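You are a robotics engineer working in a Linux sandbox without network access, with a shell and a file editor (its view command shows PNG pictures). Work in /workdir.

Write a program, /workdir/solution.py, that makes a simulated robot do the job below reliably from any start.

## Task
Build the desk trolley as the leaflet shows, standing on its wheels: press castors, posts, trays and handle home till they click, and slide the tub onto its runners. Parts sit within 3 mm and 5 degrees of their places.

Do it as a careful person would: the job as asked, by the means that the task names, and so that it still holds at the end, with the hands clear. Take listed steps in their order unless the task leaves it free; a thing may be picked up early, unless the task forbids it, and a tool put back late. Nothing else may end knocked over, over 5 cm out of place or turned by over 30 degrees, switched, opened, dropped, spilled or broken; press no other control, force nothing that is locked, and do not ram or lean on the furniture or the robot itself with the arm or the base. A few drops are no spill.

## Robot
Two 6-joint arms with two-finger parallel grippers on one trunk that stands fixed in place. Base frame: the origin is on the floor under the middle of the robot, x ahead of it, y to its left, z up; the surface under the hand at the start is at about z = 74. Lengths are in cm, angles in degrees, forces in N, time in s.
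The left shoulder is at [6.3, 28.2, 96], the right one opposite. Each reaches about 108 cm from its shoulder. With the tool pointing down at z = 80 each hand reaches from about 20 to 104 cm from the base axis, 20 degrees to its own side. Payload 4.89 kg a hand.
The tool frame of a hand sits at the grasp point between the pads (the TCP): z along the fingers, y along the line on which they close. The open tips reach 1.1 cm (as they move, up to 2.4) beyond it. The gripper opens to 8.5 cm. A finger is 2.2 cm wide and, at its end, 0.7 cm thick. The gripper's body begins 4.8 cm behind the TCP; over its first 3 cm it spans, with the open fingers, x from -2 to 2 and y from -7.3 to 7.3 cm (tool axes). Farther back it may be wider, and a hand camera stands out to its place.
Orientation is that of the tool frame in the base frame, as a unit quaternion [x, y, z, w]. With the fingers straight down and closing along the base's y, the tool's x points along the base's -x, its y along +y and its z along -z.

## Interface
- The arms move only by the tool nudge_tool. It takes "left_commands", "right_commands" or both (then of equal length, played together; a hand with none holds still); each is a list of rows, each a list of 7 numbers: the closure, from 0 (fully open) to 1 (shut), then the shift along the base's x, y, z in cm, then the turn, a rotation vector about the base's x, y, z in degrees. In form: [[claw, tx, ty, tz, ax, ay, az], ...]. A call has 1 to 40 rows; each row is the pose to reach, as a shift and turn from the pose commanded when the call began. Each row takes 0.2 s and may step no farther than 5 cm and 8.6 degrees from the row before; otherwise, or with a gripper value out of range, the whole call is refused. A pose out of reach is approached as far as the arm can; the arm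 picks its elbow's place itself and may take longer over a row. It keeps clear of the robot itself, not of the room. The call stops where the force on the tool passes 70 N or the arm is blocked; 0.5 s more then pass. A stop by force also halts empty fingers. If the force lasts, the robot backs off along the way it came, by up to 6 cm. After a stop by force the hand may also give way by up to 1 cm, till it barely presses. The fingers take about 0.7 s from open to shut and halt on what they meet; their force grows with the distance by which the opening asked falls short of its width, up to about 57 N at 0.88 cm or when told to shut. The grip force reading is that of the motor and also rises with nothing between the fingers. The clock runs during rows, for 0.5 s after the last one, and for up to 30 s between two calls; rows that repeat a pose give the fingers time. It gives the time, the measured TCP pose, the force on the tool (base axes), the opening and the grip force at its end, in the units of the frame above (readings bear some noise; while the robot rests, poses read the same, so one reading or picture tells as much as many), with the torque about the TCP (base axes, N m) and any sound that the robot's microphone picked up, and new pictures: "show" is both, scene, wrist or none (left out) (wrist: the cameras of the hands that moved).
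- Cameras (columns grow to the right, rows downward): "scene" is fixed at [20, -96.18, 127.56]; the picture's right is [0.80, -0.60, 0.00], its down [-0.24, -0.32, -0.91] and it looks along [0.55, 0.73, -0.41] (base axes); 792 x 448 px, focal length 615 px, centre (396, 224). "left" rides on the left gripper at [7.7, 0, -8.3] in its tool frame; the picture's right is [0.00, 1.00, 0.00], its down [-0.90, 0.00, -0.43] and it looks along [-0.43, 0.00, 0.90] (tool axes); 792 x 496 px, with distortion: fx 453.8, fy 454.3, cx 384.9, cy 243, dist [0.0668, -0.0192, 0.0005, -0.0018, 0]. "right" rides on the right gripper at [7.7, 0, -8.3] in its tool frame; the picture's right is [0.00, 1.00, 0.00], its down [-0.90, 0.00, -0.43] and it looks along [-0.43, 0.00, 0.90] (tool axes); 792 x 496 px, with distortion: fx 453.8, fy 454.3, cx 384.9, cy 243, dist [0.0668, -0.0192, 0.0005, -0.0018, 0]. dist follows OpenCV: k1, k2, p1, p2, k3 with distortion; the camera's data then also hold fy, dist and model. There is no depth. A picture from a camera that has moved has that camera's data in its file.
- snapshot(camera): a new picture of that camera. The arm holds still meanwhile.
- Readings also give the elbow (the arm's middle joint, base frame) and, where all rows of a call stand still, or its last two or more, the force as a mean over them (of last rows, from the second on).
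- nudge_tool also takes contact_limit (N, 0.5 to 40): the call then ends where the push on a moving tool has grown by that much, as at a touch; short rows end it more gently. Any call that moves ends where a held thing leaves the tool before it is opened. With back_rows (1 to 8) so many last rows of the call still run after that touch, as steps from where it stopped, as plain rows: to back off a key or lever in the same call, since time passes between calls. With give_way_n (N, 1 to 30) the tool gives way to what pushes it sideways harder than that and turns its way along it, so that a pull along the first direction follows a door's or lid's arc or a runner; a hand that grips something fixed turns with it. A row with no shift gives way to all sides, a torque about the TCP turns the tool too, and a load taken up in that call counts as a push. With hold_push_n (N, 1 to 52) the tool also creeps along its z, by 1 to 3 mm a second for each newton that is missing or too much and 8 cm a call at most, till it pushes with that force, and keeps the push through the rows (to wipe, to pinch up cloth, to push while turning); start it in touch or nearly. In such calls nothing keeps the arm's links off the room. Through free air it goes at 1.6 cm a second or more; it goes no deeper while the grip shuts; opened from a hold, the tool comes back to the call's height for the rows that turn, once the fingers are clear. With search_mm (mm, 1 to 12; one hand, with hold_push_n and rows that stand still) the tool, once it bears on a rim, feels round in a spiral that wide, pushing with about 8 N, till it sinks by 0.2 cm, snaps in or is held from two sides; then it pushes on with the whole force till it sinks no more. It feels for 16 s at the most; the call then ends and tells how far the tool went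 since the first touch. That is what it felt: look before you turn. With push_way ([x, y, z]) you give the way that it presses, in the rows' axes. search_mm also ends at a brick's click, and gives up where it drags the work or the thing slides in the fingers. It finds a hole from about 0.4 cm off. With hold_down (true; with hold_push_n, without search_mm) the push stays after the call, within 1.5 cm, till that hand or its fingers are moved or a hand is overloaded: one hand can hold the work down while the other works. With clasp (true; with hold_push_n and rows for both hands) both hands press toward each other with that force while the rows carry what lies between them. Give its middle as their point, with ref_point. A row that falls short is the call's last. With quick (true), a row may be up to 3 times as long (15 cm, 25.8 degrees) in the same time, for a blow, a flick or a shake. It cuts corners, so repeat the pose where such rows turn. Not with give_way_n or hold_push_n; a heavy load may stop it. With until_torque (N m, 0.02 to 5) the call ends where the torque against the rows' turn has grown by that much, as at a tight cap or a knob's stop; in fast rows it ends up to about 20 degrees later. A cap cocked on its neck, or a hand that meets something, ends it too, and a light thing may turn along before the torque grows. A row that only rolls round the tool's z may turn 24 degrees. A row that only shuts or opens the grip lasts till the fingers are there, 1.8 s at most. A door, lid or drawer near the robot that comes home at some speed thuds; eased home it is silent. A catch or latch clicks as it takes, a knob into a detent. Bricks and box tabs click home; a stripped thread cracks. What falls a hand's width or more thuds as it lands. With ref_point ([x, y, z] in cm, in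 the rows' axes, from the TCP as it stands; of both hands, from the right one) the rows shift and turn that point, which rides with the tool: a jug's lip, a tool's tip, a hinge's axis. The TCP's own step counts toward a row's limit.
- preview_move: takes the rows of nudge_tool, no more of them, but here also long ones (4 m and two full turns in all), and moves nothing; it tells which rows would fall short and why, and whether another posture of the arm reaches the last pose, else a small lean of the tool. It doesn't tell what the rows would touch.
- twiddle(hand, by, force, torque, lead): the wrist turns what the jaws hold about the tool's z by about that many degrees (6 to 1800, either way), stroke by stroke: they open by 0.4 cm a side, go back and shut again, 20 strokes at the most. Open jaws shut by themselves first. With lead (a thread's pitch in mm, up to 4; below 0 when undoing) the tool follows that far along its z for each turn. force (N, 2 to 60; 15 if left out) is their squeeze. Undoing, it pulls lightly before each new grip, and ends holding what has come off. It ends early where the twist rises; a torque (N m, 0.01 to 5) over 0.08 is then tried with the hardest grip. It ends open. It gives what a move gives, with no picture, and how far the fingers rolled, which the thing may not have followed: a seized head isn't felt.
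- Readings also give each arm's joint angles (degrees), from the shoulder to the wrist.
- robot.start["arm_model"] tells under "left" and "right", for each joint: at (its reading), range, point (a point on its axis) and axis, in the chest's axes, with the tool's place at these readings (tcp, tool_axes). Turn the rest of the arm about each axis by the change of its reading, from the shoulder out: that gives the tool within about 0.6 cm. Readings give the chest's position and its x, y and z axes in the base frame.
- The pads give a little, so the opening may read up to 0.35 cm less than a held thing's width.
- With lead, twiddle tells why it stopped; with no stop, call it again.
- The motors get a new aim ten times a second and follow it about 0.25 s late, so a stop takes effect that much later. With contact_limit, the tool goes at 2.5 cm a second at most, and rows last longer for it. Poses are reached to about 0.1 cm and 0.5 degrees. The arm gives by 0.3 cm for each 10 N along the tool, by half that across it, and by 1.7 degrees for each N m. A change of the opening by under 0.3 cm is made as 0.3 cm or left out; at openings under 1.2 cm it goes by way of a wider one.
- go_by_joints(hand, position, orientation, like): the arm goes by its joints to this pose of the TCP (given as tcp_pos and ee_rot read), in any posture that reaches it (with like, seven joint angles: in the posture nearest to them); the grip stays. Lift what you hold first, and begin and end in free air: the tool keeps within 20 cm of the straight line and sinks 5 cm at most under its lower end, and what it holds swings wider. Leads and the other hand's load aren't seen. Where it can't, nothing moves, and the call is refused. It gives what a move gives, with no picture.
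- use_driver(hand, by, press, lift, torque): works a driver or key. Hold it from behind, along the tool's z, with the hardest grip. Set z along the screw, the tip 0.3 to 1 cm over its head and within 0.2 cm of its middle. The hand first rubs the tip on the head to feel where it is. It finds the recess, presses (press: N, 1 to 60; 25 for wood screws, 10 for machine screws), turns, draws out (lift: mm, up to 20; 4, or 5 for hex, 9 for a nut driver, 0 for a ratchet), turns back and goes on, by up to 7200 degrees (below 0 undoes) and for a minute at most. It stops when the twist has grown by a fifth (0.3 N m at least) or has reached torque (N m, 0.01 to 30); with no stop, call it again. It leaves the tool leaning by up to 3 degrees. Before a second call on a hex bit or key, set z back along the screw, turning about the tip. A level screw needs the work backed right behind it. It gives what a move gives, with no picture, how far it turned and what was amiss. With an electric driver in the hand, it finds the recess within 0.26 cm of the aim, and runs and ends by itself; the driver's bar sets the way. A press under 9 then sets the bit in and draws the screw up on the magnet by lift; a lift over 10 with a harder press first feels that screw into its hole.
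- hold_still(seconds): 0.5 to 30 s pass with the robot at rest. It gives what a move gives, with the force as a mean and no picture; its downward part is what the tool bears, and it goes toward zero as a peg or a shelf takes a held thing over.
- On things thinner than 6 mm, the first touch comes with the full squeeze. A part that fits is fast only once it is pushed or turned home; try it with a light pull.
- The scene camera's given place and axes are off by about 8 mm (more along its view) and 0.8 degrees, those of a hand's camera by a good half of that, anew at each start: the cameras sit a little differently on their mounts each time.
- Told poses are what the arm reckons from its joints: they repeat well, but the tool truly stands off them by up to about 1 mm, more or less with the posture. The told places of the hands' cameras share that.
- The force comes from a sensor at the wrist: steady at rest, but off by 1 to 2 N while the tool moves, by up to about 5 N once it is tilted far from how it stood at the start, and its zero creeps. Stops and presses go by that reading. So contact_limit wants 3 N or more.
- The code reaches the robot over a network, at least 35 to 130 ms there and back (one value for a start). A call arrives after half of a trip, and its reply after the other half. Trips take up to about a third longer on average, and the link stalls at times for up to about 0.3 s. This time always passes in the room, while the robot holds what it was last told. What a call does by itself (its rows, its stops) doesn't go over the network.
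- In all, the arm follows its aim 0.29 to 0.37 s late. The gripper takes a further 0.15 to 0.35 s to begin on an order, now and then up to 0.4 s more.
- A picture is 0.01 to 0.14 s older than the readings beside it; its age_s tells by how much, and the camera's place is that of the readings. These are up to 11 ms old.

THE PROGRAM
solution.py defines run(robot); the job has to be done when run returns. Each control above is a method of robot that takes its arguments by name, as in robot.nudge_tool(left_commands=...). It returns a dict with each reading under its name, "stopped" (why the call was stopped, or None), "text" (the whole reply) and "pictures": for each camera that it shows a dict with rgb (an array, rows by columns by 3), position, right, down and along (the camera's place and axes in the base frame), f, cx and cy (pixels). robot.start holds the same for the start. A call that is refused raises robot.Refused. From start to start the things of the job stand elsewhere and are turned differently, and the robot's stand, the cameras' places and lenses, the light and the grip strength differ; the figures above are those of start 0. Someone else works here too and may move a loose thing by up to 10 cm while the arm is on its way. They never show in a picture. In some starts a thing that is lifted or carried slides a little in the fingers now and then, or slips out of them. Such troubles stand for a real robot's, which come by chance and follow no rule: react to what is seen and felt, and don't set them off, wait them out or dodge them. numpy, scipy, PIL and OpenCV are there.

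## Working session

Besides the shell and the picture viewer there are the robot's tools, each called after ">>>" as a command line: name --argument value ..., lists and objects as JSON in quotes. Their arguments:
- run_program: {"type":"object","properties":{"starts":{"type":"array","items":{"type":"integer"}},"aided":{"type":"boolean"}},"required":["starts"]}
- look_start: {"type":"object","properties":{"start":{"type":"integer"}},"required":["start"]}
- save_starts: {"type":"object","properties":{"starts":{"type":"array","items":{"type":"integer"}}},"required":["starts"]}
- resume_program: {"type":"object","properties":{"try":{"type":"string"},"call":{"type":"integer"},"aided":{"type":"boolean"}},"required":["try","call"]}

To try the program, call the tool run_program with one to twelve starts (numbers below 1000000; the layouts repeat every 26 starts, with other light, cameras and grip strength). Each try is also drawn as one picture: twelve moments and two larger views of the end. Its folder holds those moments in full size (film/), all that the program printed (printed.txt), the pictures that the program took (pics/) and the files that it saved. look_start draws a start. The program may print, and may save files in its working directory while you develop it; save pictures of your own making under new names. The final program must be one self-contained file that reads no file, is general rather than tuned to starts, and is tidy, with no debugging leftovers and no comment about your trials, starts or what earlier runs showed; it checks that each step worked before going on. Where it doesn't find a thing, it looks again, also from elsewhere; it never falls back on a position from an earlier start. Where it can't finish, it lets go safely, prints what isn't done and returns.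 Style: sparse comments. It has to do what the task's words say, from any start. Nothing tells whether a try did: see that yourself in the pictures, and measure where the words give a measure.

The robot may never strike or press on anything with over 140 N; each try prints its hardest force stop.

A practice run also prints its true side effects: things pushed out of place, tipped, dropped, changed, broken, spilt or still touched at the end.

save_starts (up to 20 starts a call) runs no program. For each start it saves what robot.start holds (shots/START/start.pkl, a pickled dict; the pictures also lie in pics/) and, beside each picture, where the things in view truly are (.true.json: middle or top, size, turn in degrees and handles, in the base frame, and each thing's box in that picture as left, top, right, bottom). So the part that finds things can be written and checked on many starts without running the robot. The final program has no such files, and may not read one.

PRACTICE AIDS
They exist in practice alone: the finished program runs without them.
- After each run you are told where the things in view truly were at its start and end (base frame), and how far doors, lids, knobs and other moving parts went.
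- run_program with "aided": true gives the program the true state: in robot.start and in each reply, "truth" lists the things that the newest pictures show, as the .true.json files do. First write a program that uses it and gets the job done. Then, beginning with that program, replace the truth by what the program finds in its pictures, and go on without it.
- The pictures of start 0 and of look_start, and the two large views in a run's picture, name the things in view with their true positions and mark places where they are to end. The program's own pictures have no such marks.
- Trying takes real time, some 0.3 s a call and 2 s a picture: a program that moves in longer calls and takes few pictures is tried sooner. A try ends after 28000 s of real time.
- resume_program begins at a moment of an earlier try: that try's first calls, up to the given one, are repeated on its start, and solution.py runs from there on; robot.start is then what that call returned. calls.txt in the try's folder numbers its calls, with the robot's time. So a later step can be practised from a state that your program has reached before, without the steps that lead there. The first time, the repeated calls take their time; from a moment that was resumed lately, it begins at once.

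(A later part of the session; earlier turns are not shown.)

```bash
cd /workdir && cat src/j_job.py
```

```text
# ---------------------------------------------------------------- the job

HARDEST = 52
DEPTH = 1.1
TOP = pose(None, 2 * TIER * Z)
HANDLE_SEAT = shifted(TOP, (CORNERS[0, 0], 0, RIM))
TUB_HOME = shifted(TOP, -(TUB_HANGS + TUB_RIM) * Z)


def both_ways(seat):
    return [(0.0, seat @ flat(0, 0, 0, yaw)) for yaw in (0, 180)]


class Builder(Handler):
    """Puts the trolley together. A seat is a part's pose in the trolley's axes, once it is home."""

    def __init__(self, robot):
        super().__init__(robot)
        self.tub, self.tub_off = None, 0.0
        self.unloaded = np.zeros(3)

    def goals(self, seats):
        return [(cost, self.trolley.T @ seat) for cost, seat in seats]

    def fetch(self, name, seats, grasps=None, arms=None):
        """Takes up a loose part so that it can go into one of the seats; gives the arm and that seat."""
        grasps, goals = grasps or GRASPS[name], self.goals(seats)
        plan_for = lambda thing: self.choose(thing, grasps, goals, arms)
        if not self.parts(name):
            raise Trouble(f"no {name} is in view")
        thing = min(self.parts(name), key=lambda thing: getattr(plan_for(thing), "cost", np.inf))
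        if name in SEARCHES and thing.T[2, 2] < 0.99:
            self.inspect(thing)
        plan = plan_for(thing)
        if plan:
            self.pick(plan.arm, thing, plan.grasp)
            if plan.grasp.swings:
                plan.arm.hold, plan.arm.swing = inv(plan.hold), -19.0
            return plan.arm, seats[plan.goal][1]
        plan = self.choose(thing, GRASPS[name])
        if not plan:
            raise Trouble(f"the {name} can't be gripped where it lies")
        self.pick(plan.arm, thing, plan.grasp)
        if name != "handle":
            raise Trouble(f"the {name} has to be gripped another way")
        plan = self.hand_over(plan.arm, bar_grasps((0, 20, -20, 35, -35), (0, 20, -20), (0, 1.5, -1.5), (1.0,)), goals)
        return plan.arm, seats[plan.goal][1]

    def tool_for(self, arm, seat):
        return self.trolley.T @ seat @ inv(arm.hold)

    def bring(self, arm, seat, offset):
        """Holds the load off its seat by offset, with the load and the trolley measured there."""
        self.travel(arm, shifted(self.tool_for(arm, seat), offset + 1.2 * unit(offset)))
        for _ in range(3):
            before = self.tool_for(arm, seat)
            self.measure(arm, apply(self.trolley.T @ seat, (0, 0, 0)) + 0.3 * unit(offset))
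            if not self.settle(arm, shifted(self.tool_for(arm, seat), offset), 5):
                break
            far, bent = apart(before, self.tool_for(arm, seat))
            if far < 0.5 and bent < 3:
                return
        raise Trouble(f"the {arm.load.name} didn't come to its place")

    def insert(self, arm, seat):
        """Lowers the load into its seat as far as it goes freely; gives the tool's pose for when it is home."""
        for _ in range(4):
            self.bring(arm, seat, (DEPTH + 1.0) * Z)
            self.unloaded, self.snapped = arm.force, False
            if (self.thread if arm.grasp.swings else self.probe)(arm, seat):
                return self.tool_for(arm, seat)
            self.shift(arm, 1.5 * Z)
            wedged = (arm.force - self.unloaded)[2] < -1.4
            if wedged:
                self.slide(arm, shifted(self.tool_for(arm, seat), 0.15 * Z), 0.3, 12)
                return self.tool_for(arm, seat)
        raise Trouble(f"the {arm.load.name} doesn't go into its place")

    def thread(self, arm, seat):
        """Sets the tip of a hanging castor in its hole, then brings the stem upright."""
        goal, home = self.tool_for(arm, seat), self.trolley.T @ seat
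        tip = apply(home @ about_axle(arm.swing), -STEM * Z) - apply(home, -STEM * Z)
        self.settle(arm, shifted(goal, (DEPTH + 0.4) * Z - tip))
        for by in ((DEPTH - 0.2) * Z - tip, (DEPTH - 0.4) * Z, 0.15 * Z):
            if not self.slide(arm, shifted(goal, by), 0.3, 5):
                break
        return arm.T[2, 3] - goal[2, 3] < 0.5

    def probe(self, arm, seat):
        """Dips the load into its seat; where it meets the rim, again a little aside. Wide parts tilt, so they get less push."""
        goal, first = self.tool_for(arm, seat), self.random.uniform(0, 360)
        low, entered, step = (0.3, 1.02, 0.14) if arm.load.name == "post" else (0.65, 0.9, 0.09)
        for aside in [0 * X] + [turn(Z, first + 60 * k) @ (step * X) for k in range(6)]:
            over, dipped = (shifted(goal, aside + height * Z) for height in (DEPTH + 0.45, low))
            up = shifted(arm.aim, max(over[2, 3] - arm.aim[2, 3], 0) * Z)
            self.follow(arm, [up, up, over, over, *straight(over, dipped, 0.2), dipped], contact_limit=20)
            if arm.T[2, 3] - goal[2, 3] < entered:
                if arm.load.name != "post":
                    self.slide(arm, shifted(goal, aside + 0.15 * Z), 0.2, 8)
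                return True
        return False

    def press(self, arm, floor, way=-Z):
        """Pushes on step by step till a click is heard, but not below floor; tells whether it was."""
        for _ in range(14):
            if self.snapped or (arm.force - self.unloaded)[2] > HARDEST or arm.T[2, 3] < floor:
                break
            self.shift(arm, 0.35 * way)
        self.relax(arm)
        return self.snapped

    def poke(self, thing, point):
        """Presses a point of a seated part with the shut fingertips."""
        plan = self.choose(thing, touches(point, 0.0))
        if not plan:
            raise Trouble(f"the {thing.name} can't be reached to press it")
        arm = plan.arm
        self.approach(arm, thing, plan.grasp, [0.2, 0.2, 0.05, 0.1, 0.1, 1])
        self.unloaded, self.snapped = arm.force, False
        done = self.press(arm, arm.T[2, 3] - 1.6)
        self.shift(arm, 6 * Z)
        if not done:
            raise Trouble(f"the {thing.name} didn't click home")

    def attach(self, thing, seat):
        shape = Shape().add(self.trolley.shape, np.zeros(3))
        if thing.name == "castor":
            shape.add(SWIVEL, seat[:3, 3] - SWIVEL.rods[0][1])
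            self.wheel_seats.append(seat)
        else:
            shape.add(thing.shape, seat[:3, 3])
        if thing.name == "top":
            self.trolley.T = self.trolley.T @ pose(seat[:3, :3])
        self.trolley.reshape(shape)
        self.things.remove(thing)
        self.wanted[thing.name] -= 1

    def check_seated(self, arm, thing, seat):
        """Looks whether a part that has been let go of lies in its seat."""
        P = apply(thing.T, thing.core[::1 + len(thing.core) // 12])
        views = [self.watch(self.other(arm), P, thing)]
        views.append(self.watch(arm, P, thing, [views[0].eye]))
        self.trolley.T = self.levelled(self.trolley.T)
        fits = [thing.fit([0.3, 0.3, 0.3, 4, 4, 2]), self.trolley.fit(STANDING)]
        adjust(views, fits, COARSE, unpinned(views[1:]))
        thing.T, self.trolley.T = (fit.T for fit in fits)
        corners = CORNERS[:2] * (0, 1, 0) if thing.name == "handle" else CORNERS
        off = np.linalg.norm(apply(thing.T, corners) - apply(self.trolley.T @ seat, corners), axis=1).max()
        if min(fit.score for fit in fits) < TRUSTED or off > 1.15:
            raise Trouble(f"the {thing.name} doesn't lie in its seat")

    def mount_castor(self, corner):
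        outward = heading(np.sign(corner))
        seats = [(abs(by) / 60, flat(*corner[:2], -STUB, outward + by) @ UPSIDE_DOWN) for by in range(-165, 181, 15)]
        arm, seat = self.fetch("castor", seats)
        for _ in range(3):
            goal = self.insert(arm, seat)
            if self.press(arm, goal[2, 3] - 0.35):
                castor = arm.load
                self.let_go(arm)
                return self.attach(castor, seat)
            self.shift(arm, 3 * Z)
        raise Trouble("the castor didn't click home")

    def mount_post(self, corner, tier):
        arm, seat = self.fetch("post", [(0.0, flat(*corner[:2], tier * TIER + RIM, spin)) for spin in range(0, 360, 15)])
        post = arm.load
        done = self.press(arm, self.insert(arm, seat)[2, 3] - 0.5)
        self.let_go(arm)
        if not done:
            post.T = self.trolley.T @ seat
            self.poke(post, POST * Z)
        self.attach(post, seat)

    def mount_tray(self, name, tier):
        arm, seat = self.fetch(name, both_ways(pose(None, tier * TIER * Z)))
        tray = arm.load
        self.insert(arm, seat)
        self.relax(arm)
        self.let_go(arm)
        self.check_seated(arm, tray, seat)
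        self.poke(tray, FLOOR * Z)
        self.attach(tray, seat)

    def steady(self, arm, avoid):
        """Takes hold of the trolley's top, clear of what the other arm is going to do."""
        grasps = wall_grasps((WALL / 2 - WALL_X, 0, 2 * TIER + 1.4), X)
        if not self.wanted["handle"]:
            grasps += [Grasp(HANDLE_SEAT @ grasp.T, grasp.width, grasp.opening, grasp.cost)
                       for grasp in bar_grasps((0, 20, 35), (0, 20, -20), (0,), (1.0,))]
        plan = self.choose(self.trolley, grasps, arms=[arm], extra=avoid)
        if not plan:
            raise Trouble("the trolley can't be held")
        self.seize(arm, self.trolley, plan.grasp, STANDING)

    def mount_handle(self):
        direct = [grasp for grasp in GRASPS["handle"] if grasp.T[2, 2] < -0.55]
        arm, seat = self.fetch("handle", [(0.0, HANDLE_SEAT)], direct)
        handle = arm.load
        self.insert(arm, seat)
        self.relax(arm)
        self.let_go(arm)
        self.check_seated(arm, handle, seat)
        outward = self.trolley.T[:3, 0]
        arm = self.left if outward[1] > 0 else self.right
        for inward in (0.4, 0.25, 0.55):
            plan = self.choose(handle, bar_grasps((0, 15), (10, 0, -10, 25), (0,), (1.0,)), arms=[arm])
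            if not plan:
                break
            if not self.other(arm).grasp:
                self.steady(self.other(arm), arm.things(handle.T @ plan.grasp.T, 3.4))
            self.seize(arm, handle, plan.grasp, [0.3, 0.3, 0.1, 2, 2, 1])
            self.unloaded, self.snapped = arm.force, False
            start = arm.aim
            done = self.press(arm, arm.T[2, 3] - 1.0, -Z - inward * outward)
            self.slide(arm, start)
            self.let_go(arm)
            if done:
                self.let_go(self.other(arm))
                return self.attach(handle, seat)
        raise Trouble("the handle didn't click home")

    def hang_tub(self):
        """Slides the tub onto its runners as far as the fingers can hold it."""
        out = Y * -np.sign(self.trolley.T[0, 1])
        arm, seat = self.fetch("tub", both_ways(shifted(TUB_HOME, 5.2 * out + 0.25 * Z)))
        tub, holder = arm.load, self.other(arm)
        away = lambda by: by * self.trolley.T[:3, :3] @ out
        self.bring(arm, seat, away(10))
        self.steady(holder, arm.things(self.tool_for(arm, seat), 3.0) + arm.things())
        for _ in range(3):
            self.bring(arm, seat, away(8.3))
            goal = self.tool_for(arm, seat)
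            if self.slide(arm, shifted(goal, away(6)), 0.3, 5) and self.slide(arm, goal, 0.8, 8):
                break
            self.slide(arm, shifted(goal, away(9)), 1.0)
        else:
            raise Trouble("the tub doesn't go onto its runners")
        self.shift(arm, -0.3 * Z)
        arm.grasp = Grasp(arm.grasp.T, WALL, 1.8)
        self.let_go(arm)
        self.tub, self.tub_off = tub, 5.2 * out[1]
        tub.name, self.wanted["tub"] = "hanging tub", 0

    def locate_tub(self, arm):
        """Finds how far the tub hangs from the middle of its runners."""
        tub, views = self.tub, []
        tub.T = self.trolley.T @ shifted(TUB_HOME, self.tub_off * Y)
        P = apply(tub.T, [(x, -5.9 * np.sign(tub.T[0, 1]), z) for x in (-5.9, 5.9) for z in (0.5, 3.3)])
        for _ in range(2):
            views.append(self.watch(arm, P, tub, [view.eye for view in views], (64, 75, 84), (24, 30, 36)))
        fits = [tub.fit([0.15, 0.5, 0.05, 0.5, 0.5, 1], axes=tub.T[:3, :3]), self.trolley.fit(STANDING)]
        adjust(views, fits, NEAR, unpinned(views))
        if min(fit.score for fit in fits) < TRUSTED:
            raise Trouble("the tub doesn't hang on its runners")
        tub.T, self.trolley.T = (fit.T for fit in fits)
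        self.tub_off = (inv(self.trolley.T) @ tub.T)[1, 3]

    def push_tub(self):
        """Pushes the tub to the middle of its runners with the fingertips, while the other hand holds the trolley."""
        free = [arm for arm in self.arms if not arm.grasp]
        arm = min(free, key=lambda arm: math.dist(arm.T[:3, 3], self.tub.middle))
        for _ in range(5):
            self.locate_tub(arm)
            if abs(self.tub_off) < 0.15:
                self.tub = None
                return
            way = -np.sign(self.tub_off) * Y
            along = self.trolley.T[:3, :3] @ way
            for tool in nudges(way):
                end = self.trolley.T @ shifted(TUB_HOME, -0.08 * way) @ tool
                start = shifted(end, -(abs(self.tub_off) + 2.5) * along)
                if self.clearance(arm, straight(start, end, 1.0), self.around(arm, [self.tub]), 4.5).min() > 0.2:
                    break
            else:
                raise Trouble("the tub can't be reached to push it")
            if not self.other(arm).grasp:
                self.steady(self.other(arm), arm.things(start, 4.5) + arm.things(end, 4.5))
            self.spread(arm, 4.5)
            self.travel(arm, start)
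            self.settle(arm, start)
            self.slide(arm, end, 0.4, 8)
            self.pause()
            self.tub_off = -way[1] * min((end - arm.T)[:3, 3] @ along + 0.08, abs(self.tub_off))
            self.tub.T = self.trolley.T @ shifted(TUB_HOME, self.tub_off * Y)
            self.shift(arm, -4 * along, 2.0)
        raise Trouble("the tub is not in the middle of its runners")

    def sites(self):
        """Places for the trolley to be built on."""
        y = self.trolley.T[1, 3]
        sites = [(abs(dx - 13) / 10 + abs(dy) / 20 + abs(yaw) / 25, flat(self.table.edge + dx, y + dy, TABLE + WHEELS_HIGH, end + yaw))
                 for dx in (11.5, 13, 15) for dy in (0, -3, 3, -6, 6, -10, 10) for yaw in (0, 10, -10, 20, -20) for end in (90, -90)]
        room = room_for(self.trolley, [T for _, T in sites], self.things[1:])
        return [(cost + (3 - gap) / 3, T) for (cost, T), gap in zip(sites, room) if gap > 0.8]

    def way_to_edge(self, things):
        """The freest way for the base to where a long side overhangs the table's edge."""
        start, ways = self.trolley.T, []
        square = turn(Z, -wrap(heading(start[:3, 0]) - 90, 180)) @ start[:3, :3]
        for dy, first in itertools.product((0, 1, -1, 2, -2, 4, -4, 6, -6, 9, -9), (0, 0.5, 1)):
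            end = pose(square, (self.table.edge + WALL_Y - 3.5, start[1, 3] + dy, start[2, 3]))
            via = pose(square, start[:3, 3] + first * dy * Y)
            path = [T for a, b in ((start, via), (via, end)) for T in straight(a, b, 1.0)]
            ways.append((min(room_for(self.trolley, path[1:], things).min(), 1.5) - abs(dy) / 40, path))
        return max(ways, key=lambda way: way[0])

    def drag_to_edge(self):
        room, path = self.way_to_edge(self.things[1:])
        if room < 0.4:
            for part in self.parts("handle", "post"):
                if room_for(self.trolley, path, [part]).min() < 1:
                    self.clear_away(part)
            path = self.way_to_edge(self.things[1:])[1]
        plan = self.choose(self.trolley, touches(np.zeros(3), 6.0, Z), [(0.0, path[-1])])
        if not plan:
            raise Trouble("the base can't be reached to move it")
        arm = plan.arm
        self.approach(arm, self.trolley, plan.grasp, STANDING)
        self.unloaded = arm.force
        for _ in range(8):
            if (arm.force - self.unloaded)[2] < 7:
                self.shift(arm, -0.25 * Z if (arm.force - self.unloaded)[2] > 2 else -0.4 * Z)
        hold = inv(self.trolley.T) @ arm.aim
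        path = self.way_to_edge(self.things[1:])[1]
        self.follow(arm, [T @ hold for T in path + path[-1:]])
        self.trolley.T = arm.aim @ inv(hold)
        self.shift(arm, 7 * Z)
        self.locate_trolley(arm)

    def clear_away(self, part):
        self.inspect(part)
        plan = self.choose(part, GRASPS[part.name])
        if plan:
            x, y = self.trolley.T[:2, 3]
            lane = Thing("lane", Shape().box((self.table.edge, y - 13, TABLE), (x + 7, y + 13, TABLE + 9)), np.eye(4))
            self.pick(plan.arm, part, plan.grasp)
            self.put_aside(plan.arm, [lane])

    def turn_over(self):
        """Stands the base on its wheels."""
        for _ in range(4):
            if self.upright:
                return
            sites = self.sites()
            plan = sites and self.choose(self.trolley, GRASPS["base"], sites)
            if not plan:
                self.drag_to_edge()
                continue
            arm = plan.arm
            self.pick(arm, self.trolley, plan.grasp)
            self.set_down(arm, sites[plan.goal][1])
            self.locate_trolley(arm)
        if not self.upright:
            raise Trouble("the base can't be turned over")

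    def recover(self):
        """Frees the hands, and looks at everything afresh."""
        for arm in self.arms:
            if arm.grasp and not arm.load:
                self.let_go(arm)
        for arm in self.arms:
            if arm.load:
                views, corners = [], apply(self.trolley.T, CORNERS)
                with contextlib.suppress(Trouble):
                    for _ in range(3):
                        views.append(self.watch(self.other(arm), corners, self.trolley, [view.eye for view in views],
                                                (20, 35, 50), (42, 48)))
                    self.find_trolley(views)
                self.put_aside(arm)
        self.take_stock(self.sweep(3))

    def persist(self, step, *args):
        for left in range(5, -1, -1):
            try:
                if left < 5:
                    self.recover()
                return step(*args)
            except Trouble as trouble:
                print(f"{trouble}; {'looking again' if left else 'giving up'}")
                if not left:
                    raise

    def far_first(self):
        return sorted(CORNERS, key=lambda corner: -math.dist(apply(self.trolley.T, corner), self.left.shoulder))

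    def build(self):
        self.calibrate()
        for corner in self.far_first():
            self.persist(self.mount_castor, corner)
        self.persist(self.turn_over)
        for tier, tray in enumerate(("shelf", "top")):
            for corner in self.far_first():
                self.persist(self.mount_post, corner, tier)
            self.persist(self.mount_tray, tray, tier + 1)
        self.persist(self.mount_handle)
        self.persist(self.hang_tub)
        self.persist(self.push_tub)

    def withdraw(self):
        """Lets go of everything, and takes the hands away."""
        for arm in sorted(self.arms, key=lambda arm: arm.load is None):
            try:
                if arm.load:
                    self.put_aside(arm)
            except Trouble:
                self.slide(arm, shifted(arm.aim, (TABLE - arm.load.corners()[:, 2].min()) * Z), 0.5, 5)
            if arm.grasp:
                self.let_go(arm)
        for arm in self.arms:
            with contextlib.suppress(Trouble):
                self.park(arm)

    def undone(self):
        return [f"{count} x {name}" for name, count in self.wanted.items() if count] + ["pushing the tub in"] * bool(self.tub)


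def run(robot):
    builder = Builder(robot)
    try:
        builder.build()
    except Trouble:
        print("Not done:", ", ".join(builder.undone()))
    else:
        print("The trolley is built.")
    with contextlib.suppress(Trouble):
        builder.withdraw()
```

```bash
cd /workdir && cat dev/rec.py dev/b.sh dev/r.sh tmp/pv.py; cat dev/e19.py; grep -n "" runs/041_start0/log.txt | sed -n '/hang_tub/,$p' | cut -c1-220 | head -120
```

```text
import pickle, time, traceback
MAXCALL=1e9; VERBOSE=0; SEEN=set(); PICS=[]; LOG=open('log.txt','w'); CALLS=[0]
def P4(T): return '(%.2f %.2f %.2f y%.1f t%.1f)'%(*T[:3,3],heading(T[:3,0]),angle(T[:3,2],Z))
def log(*a): print(f'[{CALLS[0]} p{len(PICS)} {time.process_time():.0f}s]',*a,file=LOG,flush=True)
class Spy:
    def __init__(s,r): s.r=r; s.start=r.start; s.Refused=r.Refused
    def __getattr__(s,k):
        f=getattr(s.r,k)
        def g(**kw):
            if CALLS[0]>=MAXCALL: raise StopIteration
            CALLS[0]+=1; r=f(**kw); s.last=r
            if VERBOSE and k!='snapshot': log(k,{a:(len(v),np.round(v[-1],1).tolist()) if 'comm' in a else v for a,v in kw.items()},r['text'][:VERBOSE].replace('\n',' | '))
            if r.get('stopped'): h='left' if 'left_commands' in kw else 'right'; log('   STOP',r['stopped'].replace('stopped in ','').replace('the force on the tool changed by as much as was asked','touch')[:31],r[h+'_tcp_pos'],r[h+'_ft_force'])
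            for l in r['text'].split('\n')[:3]:
                if k=='nudge_tool' and not r.get('stopped') and not l.startswith(('t:','left_','right_','heard')) and l not in SEEN: SEEN.add(l); log('   TEXT',l[:200])
            for l in r['text'].split('\n'):
                if l.startswith('heard'): log('  ',l)
            return r
        return g
_look=Mover.look
def look(self,arm):
    v=_look(self,arm); p=dict(self.robot.last['pictures'][arm.name]); p['rgb']=cv2.imencode('.png',p['rgb'],[cv2.IMWRITE_PNG_COMPRESSION,1])[1]
    v.n=len(PICS)
    PICS.append(dict(pic=p,cam=arm.name,T={a.name:a.T for a in self.arms},w={a.name:a.width for a in self.arms},err=arm.camera.error,cast=arm.camera.cast,things=[(t.name,t.T) for t in self.things],wanted=dict(self.wanted),call=CALLS[0],fits=[])); return v
Mover.look=look
_adjust=adjust
def adjust(views,fits,*a,**k):
    r=_adjust(views,fits,*a,**k); LAST[:]=[views,fits]; return r
LAST=[]
def keep():
    for v in LAST[0]: PICS[v.n]['fits']+=[(f.shape.__dict__,f.T,f.score) for f in LAST[1]]
    return 'pics',[v.n for v in LAST[0]],'scores',[round(float(f.score),2) for f in LAST[1]]
def show(x):
    if isinstance(x,Arm): return x.name
    if isinstance(x,Thing): return x.name+(P4(x.T) if x.T is not None else '')
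    if isinstance(x,np.ndarray): return P4(x) if x.shape==(4,4) else str(x.round(2)) if x.size<5 else ''
    if isinstance(x,Grasp): return f'G(w{x.width:.1f} o{x.opening} c{x.cost:.2f})'
    if isinstance(x,Plan): return f'Plan({x.cost:.2f} {x.arm.name} {show(x.grasp)})'
    if isinstance(x,(str,int,bool,float,type(None),np.bool_)): return str(x)
    return ''
def traced(name,after=None,before=True):
    f=getattr(Builder,name)
    def g(self,*a,**k):
        if before: log(name,*map(show,a))
        try: r=f(self,*a,**k)
        except Trouble as t:
            if not getattr(t,'told',0): t.told=1; log('!!',name,t,*(keep() if LAST else ()))
            raise
        if after: log('  ',name,'->',*after(self,r,*a))
        return r
    setattr(Builder,name,g)
for n in 'mount_castor mount_post mount_tray mount_handle hang_tub push_tub turn_over drag_to_edge clear_away recover put_aside hand_over steady poke set_down fetch persist'.split(): traced(n,before=n not in('fetch','persist'))
traced('take_stock',lambda s,r,*a:[show(t) for t in s.things[2:] if t.name!='holder' and not (t.name=='post' and t.T[2,2]>0.99)]+[len(s.holders),len(s.parts('post'))],False)
traced('inspect',lambda s,r,t:[show(t),*keep()],False)
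traced('approach',lambda s,r,arm,t,g,sp:[arm.name,show(t),show(g),'tool',P4(arm.T),*keep()],False)
traced('seize',lambda s,r,arm,*a:[arm.width],False)
traced('measure',lambda s,r,arm,*a:[show(arm.load),show(s.trolley),'hold',np.round(arm.hold[:3,3],2),'swing %.1f'%arm.swing if arm.grasp.swings else '',*keep()],False)
traced('check_seated',lambda s,r,arm,t,seat:[P4(inv(s.trolley.T@seat)@t.T),*keep()],False)
traced('locate_tub',lambda s,r,*a:[P4(inv(s.trolley.T@TUB_HOME)@s.tub.T),show(s.trolley),*keep()],False)
traced('locate_trolley',lambda s,r,*a:[show(s.trolley),*keep()],False)
traced('insert',lambda s,r,arm,*a:[(arm.T[:3,3]-r[:3,3]).round(2),(arm.force-s.unloaded).round(1),'tool',P4(arm.T)],False)
_follow=Builder.follow
def follow(self,arm,poses,**k):
    r=_follow(self,arm,poses,**k)
    if k.get('contact_limit')==20: log('   dip',(arm.T[:3,3]-poses[-1][:3,3]+(0,0,.3 if arm.load.name=='post' else .65)).round(2),(arm.force-self.unloaded).round(1))
    return r
Builder.follow=follow
_relax=Builder.relax
def relax(self,arm):
    log('   relax',P4(arm.T),(arm.force-getattr(self,'unloaded',0)).round(1),self.snapped); _relax(self,arm)
Builder.relax=relax
_travel=Builder.travel
def travel(self,arm,goal,*a):
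    A=arm.aim
    try: _travel(self,arm,goal,*a)
    except Trouble: log('   travel',arm.name,P4(A),'->',P4(goal),self.clearance(arm,[A,goal]).round(2),'other',P4(self.other(arm).T)); STATES['t%d'%CALLS[0]]=dump(self),goal; raise
    if apart(arm.T,goal)[0]>0.3 or apart(arm.T,goal)[1]>1.5: log('   SHORT',arm.name,P4(A),'->',P4(goal),'at',P4(arm.T),'other',P4(self.other(arm).T))
Builder.travel=travel
STATES={}; STEP=[0]; RESUME=None
def dump(s):
    return dict(more=dict(wheel_seats=list(s.wheel_seats),tub_off=s.tub_off),grasps=[a.grasp and a.grasp.__dict__.copy() for a in s.arms],step=STEP[0],wanted=dict(s.wanted),things=[{k:(dict(v.__dict__) if k=='shape' else v) for k,v in t.__dict__.items() if k!='crate'} for t in s.things],
                arms=[(a.camera.error,a.camera.cast,a.claw,a.T,a.width) for a in s.arms])
def restore(s,d):
    s.wanted=dict(d['wanted']); s.things=[]
    for t in d['things']:
        sh=Shape(); sh.__dict__.update(t['shape']); th=Thing(t['name'],sh); th.__dict__.update({k:v for k,v in t.items() if k!='shape'}); s.things.append(th)
    s.table,s.leaflet,s.trolley=s.things[:3]; s.holders=s.parts('holder'); s.__dict__.update(d.get('more',{})); s.tub=(s.parts('hanging tub') or [None])[0]
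    for a,g in zip(s.arms,d.get('grasps',[])): a.grasp=g and Grasp(g['T'],g['width'],g['opening'])
    for a,(e,c,claw,T,w) in zip(s.arms,d['arms']): a.camera.error,a.camera.cast,a.claw,a.T,a.aim,a.width=e,c,claw,T,T,w
_persist=Builder.persist; _calibrate=Builder.calibrate; SKIP=[0]
def persist(self,step,*a):
    STEP[0]+=1
    if STEP[0]<SKIP[0]: return
    STATES[CALLS[0]]=dump(self); log('== step',STEP[0]); return _persist(self,step,*a)
def calibrate(self):
    if not RESUME: return _calibrate(self)
    d=pickle.load(open(f'/workdir/runs/{RESUME[0]}/states.pkl','rb'))[RESUME[1]]; restore(self,d); SKIP[0]=d['step']; CALLS[0]=RESUME[1]
Builder.persist=persist; Builder.calibrate=calibrate
_run=run
def run(robot):
    if 'left_tcp_pos' not in robot.start: robot.start=robot.hold_still(seconds=0.5)
    try: _run(Spy(robot))
    except StopIteration: pass
    except Exception: log(traceback.format_exc()); print(traceback.format_exc()[-600:])
    finally: log('end'); pickle.dump(PICS,open('pics.pkl','wb')); pickle.dump(STATES,open('states.pkl','wb'))
#!/bin/bash
# dev build: all of src plus the given extra files
cd /workdir; python3 - "$@" <<'PY'
import sys,glob
parts=[open(f).read().strip('\n') for f in sorted(glob.glob('src/[a-z]_*.py'))+sys.argv[1:]]
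open('solution.py','w').write('\n\n\n'.join(parts)+'\n')
PY
python3 -m py_compile solution.py && rm -rf __pycache__
#!/bin/bash
# build for resume: r.sh RUN CALL ['python statements']
cd /workdir; echo "RESUME=('$(basename runs/$1*)',$2); $3" > /tmp/res.py; dev/b.sh dev/rec.py /tmp/res.py
#!/usr/bin/env python3
"""pv.py RUN n n n [-k zoom] [-c cols] [-raw] [-z size]: logged pictures with their fits -> tmp/a.png"""
import sys; sys.path.insert(0,'/workdir/tmp')
from dv import *
load_src('abcdefghij',globals())
def P4(T): return '(%.2f %.2f %.2f y%.1f t%.1f)'%(*T[:3,3],heading(T[:3,0]),angle(T[:3,2],Z))
def mkshape(d):
    s=Shape(); s.__dict__.update(d); return s
_c={}
def pics(run):
    if run not in _c: _c[run]=pickle.load(open(glob.glob(f'/workdir/runs/{run}*/pics.pkl')[0],'rb'))
    return _c[run]
def view(run,n,cam=None):
    d=pics(run)[n]; p=dict(d['pic']); p['rgb']=cv2.imdecode(p['rgb'],1); h=d['cam']; o='left' if h=='right' else 'right'
    if cam is None: cam=Camera(); cam.error=d['err']; cam.cast=d.get('cast')
    v=View(p,cam,[(hand_shape(round(max(d['w'][h],0),1),False),d['T'][h]),(hand_shape(round(max(d['w'][o],0),1)),d['T'][o])]); v.d=d; v.n=n
    return v
def builder(run,call):
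    class R: pass
    d=pickle.load(open(glob.glob(f'/workdir/runs/{run}*/states.pkl')[0],'rb'))[call]
    s=Builder.__new__(Builder); s.left,s.right=s.arms=[Arm(h) for h in HANDS]; s.random=np.random.default_rng(1); s.snapped=False
    s.wanted=dict(d['wanted']); s.things=[]
    for t in d['things']:
        th=Thing(t['name'],mkshape(t['shape'])); th.__dict__.update({k:v for k,v in t.items() if k!='shape'}); s.things.append(th)
    s.table,s.leaflet,s.trolley=s.things[:3]; s.holders=s.parts('holder'); s.wheel_seats=[]; s.tub_off=0; s.unloaded=np.zeros(3); s.__dict__.update(d.get('more',{})); s.tub=(s.parts('hanging tub') or [None])[0]
    for a,(e,c,claw,T,w) in zip(s.arms,d['arms']): a.camera.error,a.camera.cast,a.claw,a.T,a.aim,a.width=e,c,claw,T,T,w
    return s
if __name__=='__main__':
    a=sys.argv[1:]; opt=lambda k,d: float(a.pop(a.index(k)+1)) if k in a else d
    k,c,z,sc=opt('-k',1),opt('-c',2),opt('-z',0),opt('-s',1); ims=[]; ns=[int(x) for x in a[1:] if x.isdigit()]
    for n in ns:
        v=view(a[0],n); fits=[] if '-raw' in a else [(mkshape(s),T) for s,T,_ in v.d['fits'][-2:]]
        mid=lambda f: apply(f[1],np.mean(f[0].bounds(),0))
        if '-lab' in a: v.image=PAL[v.label][...,::-1].astype(np.float32)/1.15
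        ims.append(overlay(v,fits,k,0.15,mid((mkshape(v.d['fits'][-2:][0][0]),v.d['fits'][-2:][0][1])) if z else None,z,flip=True))
    mont(ims,int(c),'/workdir/tmp/a.png',sc,labels=ns)
def run(robot):
    x=boot(robot); h='right'; o='left'
    S=flat(71.5,-11.8,99.33,-89)
    x.move(h,[60,-35,112],DOWN)
    U=flat(68.12,-46.72,74,-90.6)
    G=pose(U[:3,:3]@rz(180)@DOWN,apply(U,(0,-5.87,3.6+0.5)))
    go(x,h,shifted(G,[0,0,10]),g=claw(3)); go(x,h,G,step=2,hold=1,contact_limit=6); f0=F(x,h); x.move(h,g=1,hold=5); print('tub',x.last[h+'_grip_width'],F(x,h)-f0)
    held=inv(tool(x,h))@U
    go(x,h,shifted(G,[0,0,10])); go(x,h,shifted(G,[-14,0,22]))
    def at(y,dz=0): return S@pose(None,(0,y,-0.375-3.6+dz))
    go(x,h,at(-16)@inv(held),hold=1)
    x.aim(o,apply(S,(0,-9,-1)),28,-65,65); v=look(x,o,'u_side'); v.screens=hand_screen(x,h)+hand_screen(x,o)
    f=Fit(m_tub(),tool(x,h)@held,[.2,.2,.2,3,3,2],pivot=(0,-6,3.6)); g=Fit(m_shelf(),S,[.3,.3,.001,.01,.01,2]); adjust([v],[f,g],NEAR)
    print('other',turn_vector((inv(held)@inv(tool(x,h))@f.T)[:3,:3]),f.score,P4(g.T),g.score)
    held=inv(tool(x,h))@f.T; S=g.T
    R=S[:3,:3]@rz(90)@ry(-10)@DOWN; K=pose(R,apply(S,(-10.02,0,1.4))-R[:,2]*1.7)
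    x.move(o,x.p[o]+[-3,3,6]); go(x,o,shifted(K,[0,0,6]),g=claw(3)); go(x,o,K,step=2,hold=1,contact_limit=5); x.move(o,g=1,hold=5); print(x.last[o+'_grip_width'],F(x,o))
    go(x,h,at(-13.5)@inv(held),hold=1); f0=F(x,h); g0=F(x,o)
    vs=[look(x,k,'u_mouth_'+k) for k in HANDS]
    for v in vs: v.screens=hand_screen(x,h)+hand_screen(x,o)
    f=Fit(m_tub(),tool(x,h)@held,[.1,.1,.05,.3,.3,1],pivot=(0,-6,3.6)); g=Fit(m_shelf(),S,[.3,.3,.001,.01,.01,2]); adjust(vs,[f,g],NEAR)
    print(P4(f.T),f.score,P4(g.T),g.score); r=robot.snapshot(camera='scene'); print(tr(r,'tub'),tr(r,'top'))
    held=inv(tool(x,h))@f.T; S=g.T
    for y in (-13.2,-12.5,-12,-11.5,-9,-7,-5.3):
        go(x,h,at(y)@inv(held),hold=1,step=1,contact_limit=5); print(y,F(x,h)-f0,F(x,o)-g0)
    go(x,h,at(-5.3,-0.35)@inv(held),hold=1); print(F(x,h)-f0); look(x,o,'u_half'); r=robot.snapshot(camera='scene'); print(tr(r,'tub'),tr(r,'top'))
    x.move(h,g=claw(1.8),hold=4); x.move(h,x.p[h]+[0,0,5]); r=robot.snapshot(camera='scene'); print(tr(r,'tub'),tr(r,'top'))
    R=S[:3,:3]@rz(90)@ry(-40)@DOWN
    def tip(y): return pose(R,apply(S,(0,y-5.7,-0.75-1.8))+R[:,0]*1.1-R[:,2]*2.1)
    go(x,h,shifted(tip(-9),[0,0,8]),g=claw(4.5)); go(x,h,tip(-7),hold=1); f0=F(x,h); look(x,h,'u_push0')
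    for y in (-5,-3,-1,0):
        go(x,h,tip(y),step=0.5,hold=1,contact_limit=6); r=robot.snapshot(camera='scene'); print(y,F(x,h)-f0,tr(r,'tub'),tr(r,'top'))
    go(x,h,tip(-4)); look(x,h,'u_end'); go(x,h,shifted(tip(-8),[0,0,8]))
    x.move(o,g=claw(3),hold=4); go(x,o,shifted(K,[0,0,6]))
    x.move(o,[55,15,112]); x.aim(o,apply(S,(0,0,-2)),28,-50,75); look(x,o,'u_end2'); r=robot.snapshot(camera='scene'); print(tr(r,'tub'),tr(r,'top'))
81:[774 p36 20s] hang_tub
82:[780 p37 24s]    approach -> right tub(68.20 -46.73 74.07 y89.4 t0.2) G(w0.6 o3.0 c0.45) tool (74.18 -46.55 79.02 y-90.7 t175.0) pics [36] scores [0.72]
83:[782 p37 24s]    seize -> 0.67
84:[792 p39 25s]    measure -> tub(52.36 -8.47 95.38 y-83.3 t0.3) base(68.52 -6.64 79.08 y96.7 t0.0) hold [-0.17  5.74  5.1 ]  pics [37, 38] scores [0.55, 0.65]
85:[795 p39 25s] steady left 
86:[804 p40 26s]    approach -> left base(68.72 -7.10 79.15 y96.8 t0.1) G(w1.6 o3.4 c0.00) tool (67.36 4.36 107.75 y-172.9 t179.9) pics [39] scores [0.53]
87:[806 p40 26s]    seize -> 1.61
88:[810 p42 26s]    measure -> tub(54.02 -8.78 95.63 y-83.3 t1.9) base(68.90 -7.23 79.11 y97.0 t0.0) hold [-0.06  5.68  4.97]  pics [40, 41] scores [0.66, 0.51]
89:[814 p42 26s]    STOP row 9 (right hand): touch; the  [51.47, -9.58, 100.23] [-0.7, -0.3, -1.8]
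90:[819 p44 27s]    measure -> tub(54.19 -9.02 95.69 y-83.0 t1.6) base(69.25 -7.18 79.09 y99.2 t0.0) hold [-0.03  5.56  4.76]  pics [42, 43] scores [0.73, 0.49]
91:[825 p46 27s]    measure -> tub(55.79 -9.08 95.47 y-80.9 t0.6) base(69.36 -7.09 79.10 y99.2 t0.0) hold [-0.02  5.51  4.76]  pics [44, 45] scores [0.74, 0.5]
92:[829 p46 27s]    STOP row 9 (right hand): touch; the  [52.1, -10.09, 99.69] [-0.5, -0.2, -0.9]
93:[834 p48 28s]    measure -> tub(54.85 -9.41 95.47 y-80.6 t0.2) base(69.77 -7.07 79.10 y101.0 t0.0) hold [-0.06  5.48  4.75]  pics [46, 47] scores [0.73, 0.46]
94:[840 p50 28s]    measure -> tub(56.46 -9.38 95.55 y-78.9 t0.6) base(69.88 -7.04 79.09 y101.0 t0.0) hold [-0.05  5.51  4.73]  pics [48, 49] scores [0.74, 0.47]
95:[844 p50 28s]    STOP row 8 (right hand): touch; the  [52.35, -10.64, 99.61] [-0.3, 0.9, -1.0]
96:[845 p50 28s] !! hang_tub the tub doesn't go onto its runners pics [48, 49] scores [0.74, 0.47]
97:[845 p50 28s] recover
98:[849 p50 28s]    SHORT left (67.31 4.40 113.67 y-173.2 t179.9) -> (69.00 -0.35 110.21 y97.5 t179.6) at (69.33 -0.28 110.33 y101.8 t179.8) other (50.16 -11.09 99.59 y101.7 t173.6)
99:[856 p53 30s] put_aside right
100:[856 p53 34s] set_down right (68.41 -48.00 74.03 y89.4 t0.2)
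101:[860 p53 34s]    STOP row 11 (right hand): touch; the [74.32, -47.82, 79.01] [-0.3, 0.4, -0.5]
102:[860 p53 34s]    relax (74.32 -47.82 79.01 y-90.0 t173.5) [-0.4  1.4 -0.7] True
103:[897 p65 38s]    take_stock -> base(70.29 -6.58 79.11 y101.9 t0.1) tub(68.72 -48.10 74.78 y89.4 t0.3) 3 0
104:[897 p65 38s] hang_tub
105:[904 p66 42s]    approach -> right tub(68.83 -48.02 74.90 y89.5 t0.3) G(w0.6 o3.0 c0.45) tool (74.71 -48.30 79.82 y89.3 t175.5) pics [65] scores [0.34]
106:[905 p66 42s]    STOP row 1 (right hand): the force o [74.69, -48.3, 80.05] [-1.6, 1.4, 2.2]
107:[907 p66 42s] !! seize the fingers missed the tub pics [65] scores [0.34]
108:[907 p66 42s] recover
109:[939 p78 46s]    take_stock -> base(70.29 -6.56 79.12 y101.8 t0.1) tub(68.73 -48.46 74.90 y89.7 t0.3) 3 0
110:[939 p78 46s] hang_tub
111:[946 p79 49s]    approach -> right tub(68.71 -48.04 74.90 y89.6 t0.2) G(w0.6 o3.0 c0.45) tool (74.62 -48.28 79.81 y89.6 t175.4) pics [78] scores [0.69]
112:[949 p79 49s] !! seize the fingers missed the tub pics [78] scores [0.69]
113:[949 p79 49s] recover
114:[980 p91 53s]    take_stock -> base(70.30 -6.59 79.11 y101.7 t0.1) tub(68.79 -48.06 74.90 y89.6 t0.2) 3 0
115:[980 p91 53s] hang_tub
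116:[987 p92 56s]    approach -> right tub(68.79 -48.08 74.90 y89.7 t0.2) G(w0.6 o3.0 c0.45) tool (62.97 -48.20 79.82 y89.4 t175.1) pics [91] scores [0.42]
117:[990 p92 56s] !! seize the fingers missed the tub pics [91] scores [0.42]
118:[990 p92 56s] recover
119:[1000 p94 57s] Traceback (most recent call last):
120:  File "solution.py", line 979, in <genexpr>
121:    if stops and all(self.slide(arm, T, 3.0 if arm.load else 4.5) for T in stops):
122:                     ~~~~~~~~~~^^^^^^^^^^^^^^^^^^^^^^^^^^^^^^^^^^
123:  File "solution.py", line 875, in slide
124:    stopped = self.follow(arm, [*course(arm.side, arm.aim, T, step), T], **options)
125:  File "solution.py", line 2254, in follow
126:    r=_follow(self,arm,poses,**k)
127:  File "solution.py", line 859, in follow
128:    reply = self.robot.nudge_tool(**{arm.name + "_commands": np.array(rows).tolist()}, **options)
129:  File "solution.py", line 2200, in g
130:    if CALLS[0]>=MAXCALL: raise StopIteration
131:                          ^^^^^^^^^^^^^^^^^^^
132:StopIteration
133:
134:The above exception was the direct cause of the following exception:
135:
136:Traceback (most recent call last):
137:  File "solution.py", line 2292, in run
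138:    try: _run(Spy(robot))
139:         ~~~~^^^^^^^^^^^^
140:  File "solution.py", line 2182, in run
141:    builder.build()
142:    ~~~~~~~~~~~~~^^
143:  File "solution.py", line 2158, in build
144:    self.persist(self.hang_tub)
145:    ~~~~~~~~~~~~^^^^^^^^^^^^^^^
146:  File "solution.py", line 2284, in persist
147:    STATES[CALLS[0]]=dump(self); log('== step',STEP[0]); return _persist(self,step,*a)
148:                                                                ~~~~~~~~^^^^^^^^^^^^^^
149:  File "solution.py", line 2235, in g
150:    try: r=f(self,*a,**k)
151:           ~^^^^^^^^^^^^^
152:  File "solution.py", line 2138, in persist
153:    self.recover()
154:    ~~~~~~~~~~~~^^
155:  File "solution.py", line 2235, in g
156:    try: r=f(self,*a,**k)
157:           ~^^^^^^^^^^^^^
158:  File "solution.py", line 2132, in recover
159:    self.take_stock(self.sweep(3))
160:                    ~~~~~~~~~~^^^
161:  File "solution.py", line 1334, in sweep
162:    self.travel(arm, poses[int(free.argmax())])
163:    ~~~~~~~~~~~^^^^^^^^^^^^^^^^^^^^^^^^^^^^^^^^
164:  File "solution.py", line 2265, in travel
165:    try: _travel(self,arm,goal,*a)
166:         ~~~~~~~^^^^^^^^^^^^^^^^^^
167:  File "solution.py", line 979, in travel
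168:    if stops and all(self.slide(arm, T, 3.0 if arm.load else 4.5) for T in stops):
169:                 ~~~^^^^^^^^^^^^^^^^^^^^^^^^^^^^^^^^^^^^^^^^^^^^^^^^^^^^^^^^^^^^^
170:RuntimeError: generator raised StopIteration
171:
172:[1000 p94 57s] end
```

```bash
cd /workdir && python3 tmp/pv.py 041 37 38 40 41 48 49 -c 2
```

```text
(no output)
```

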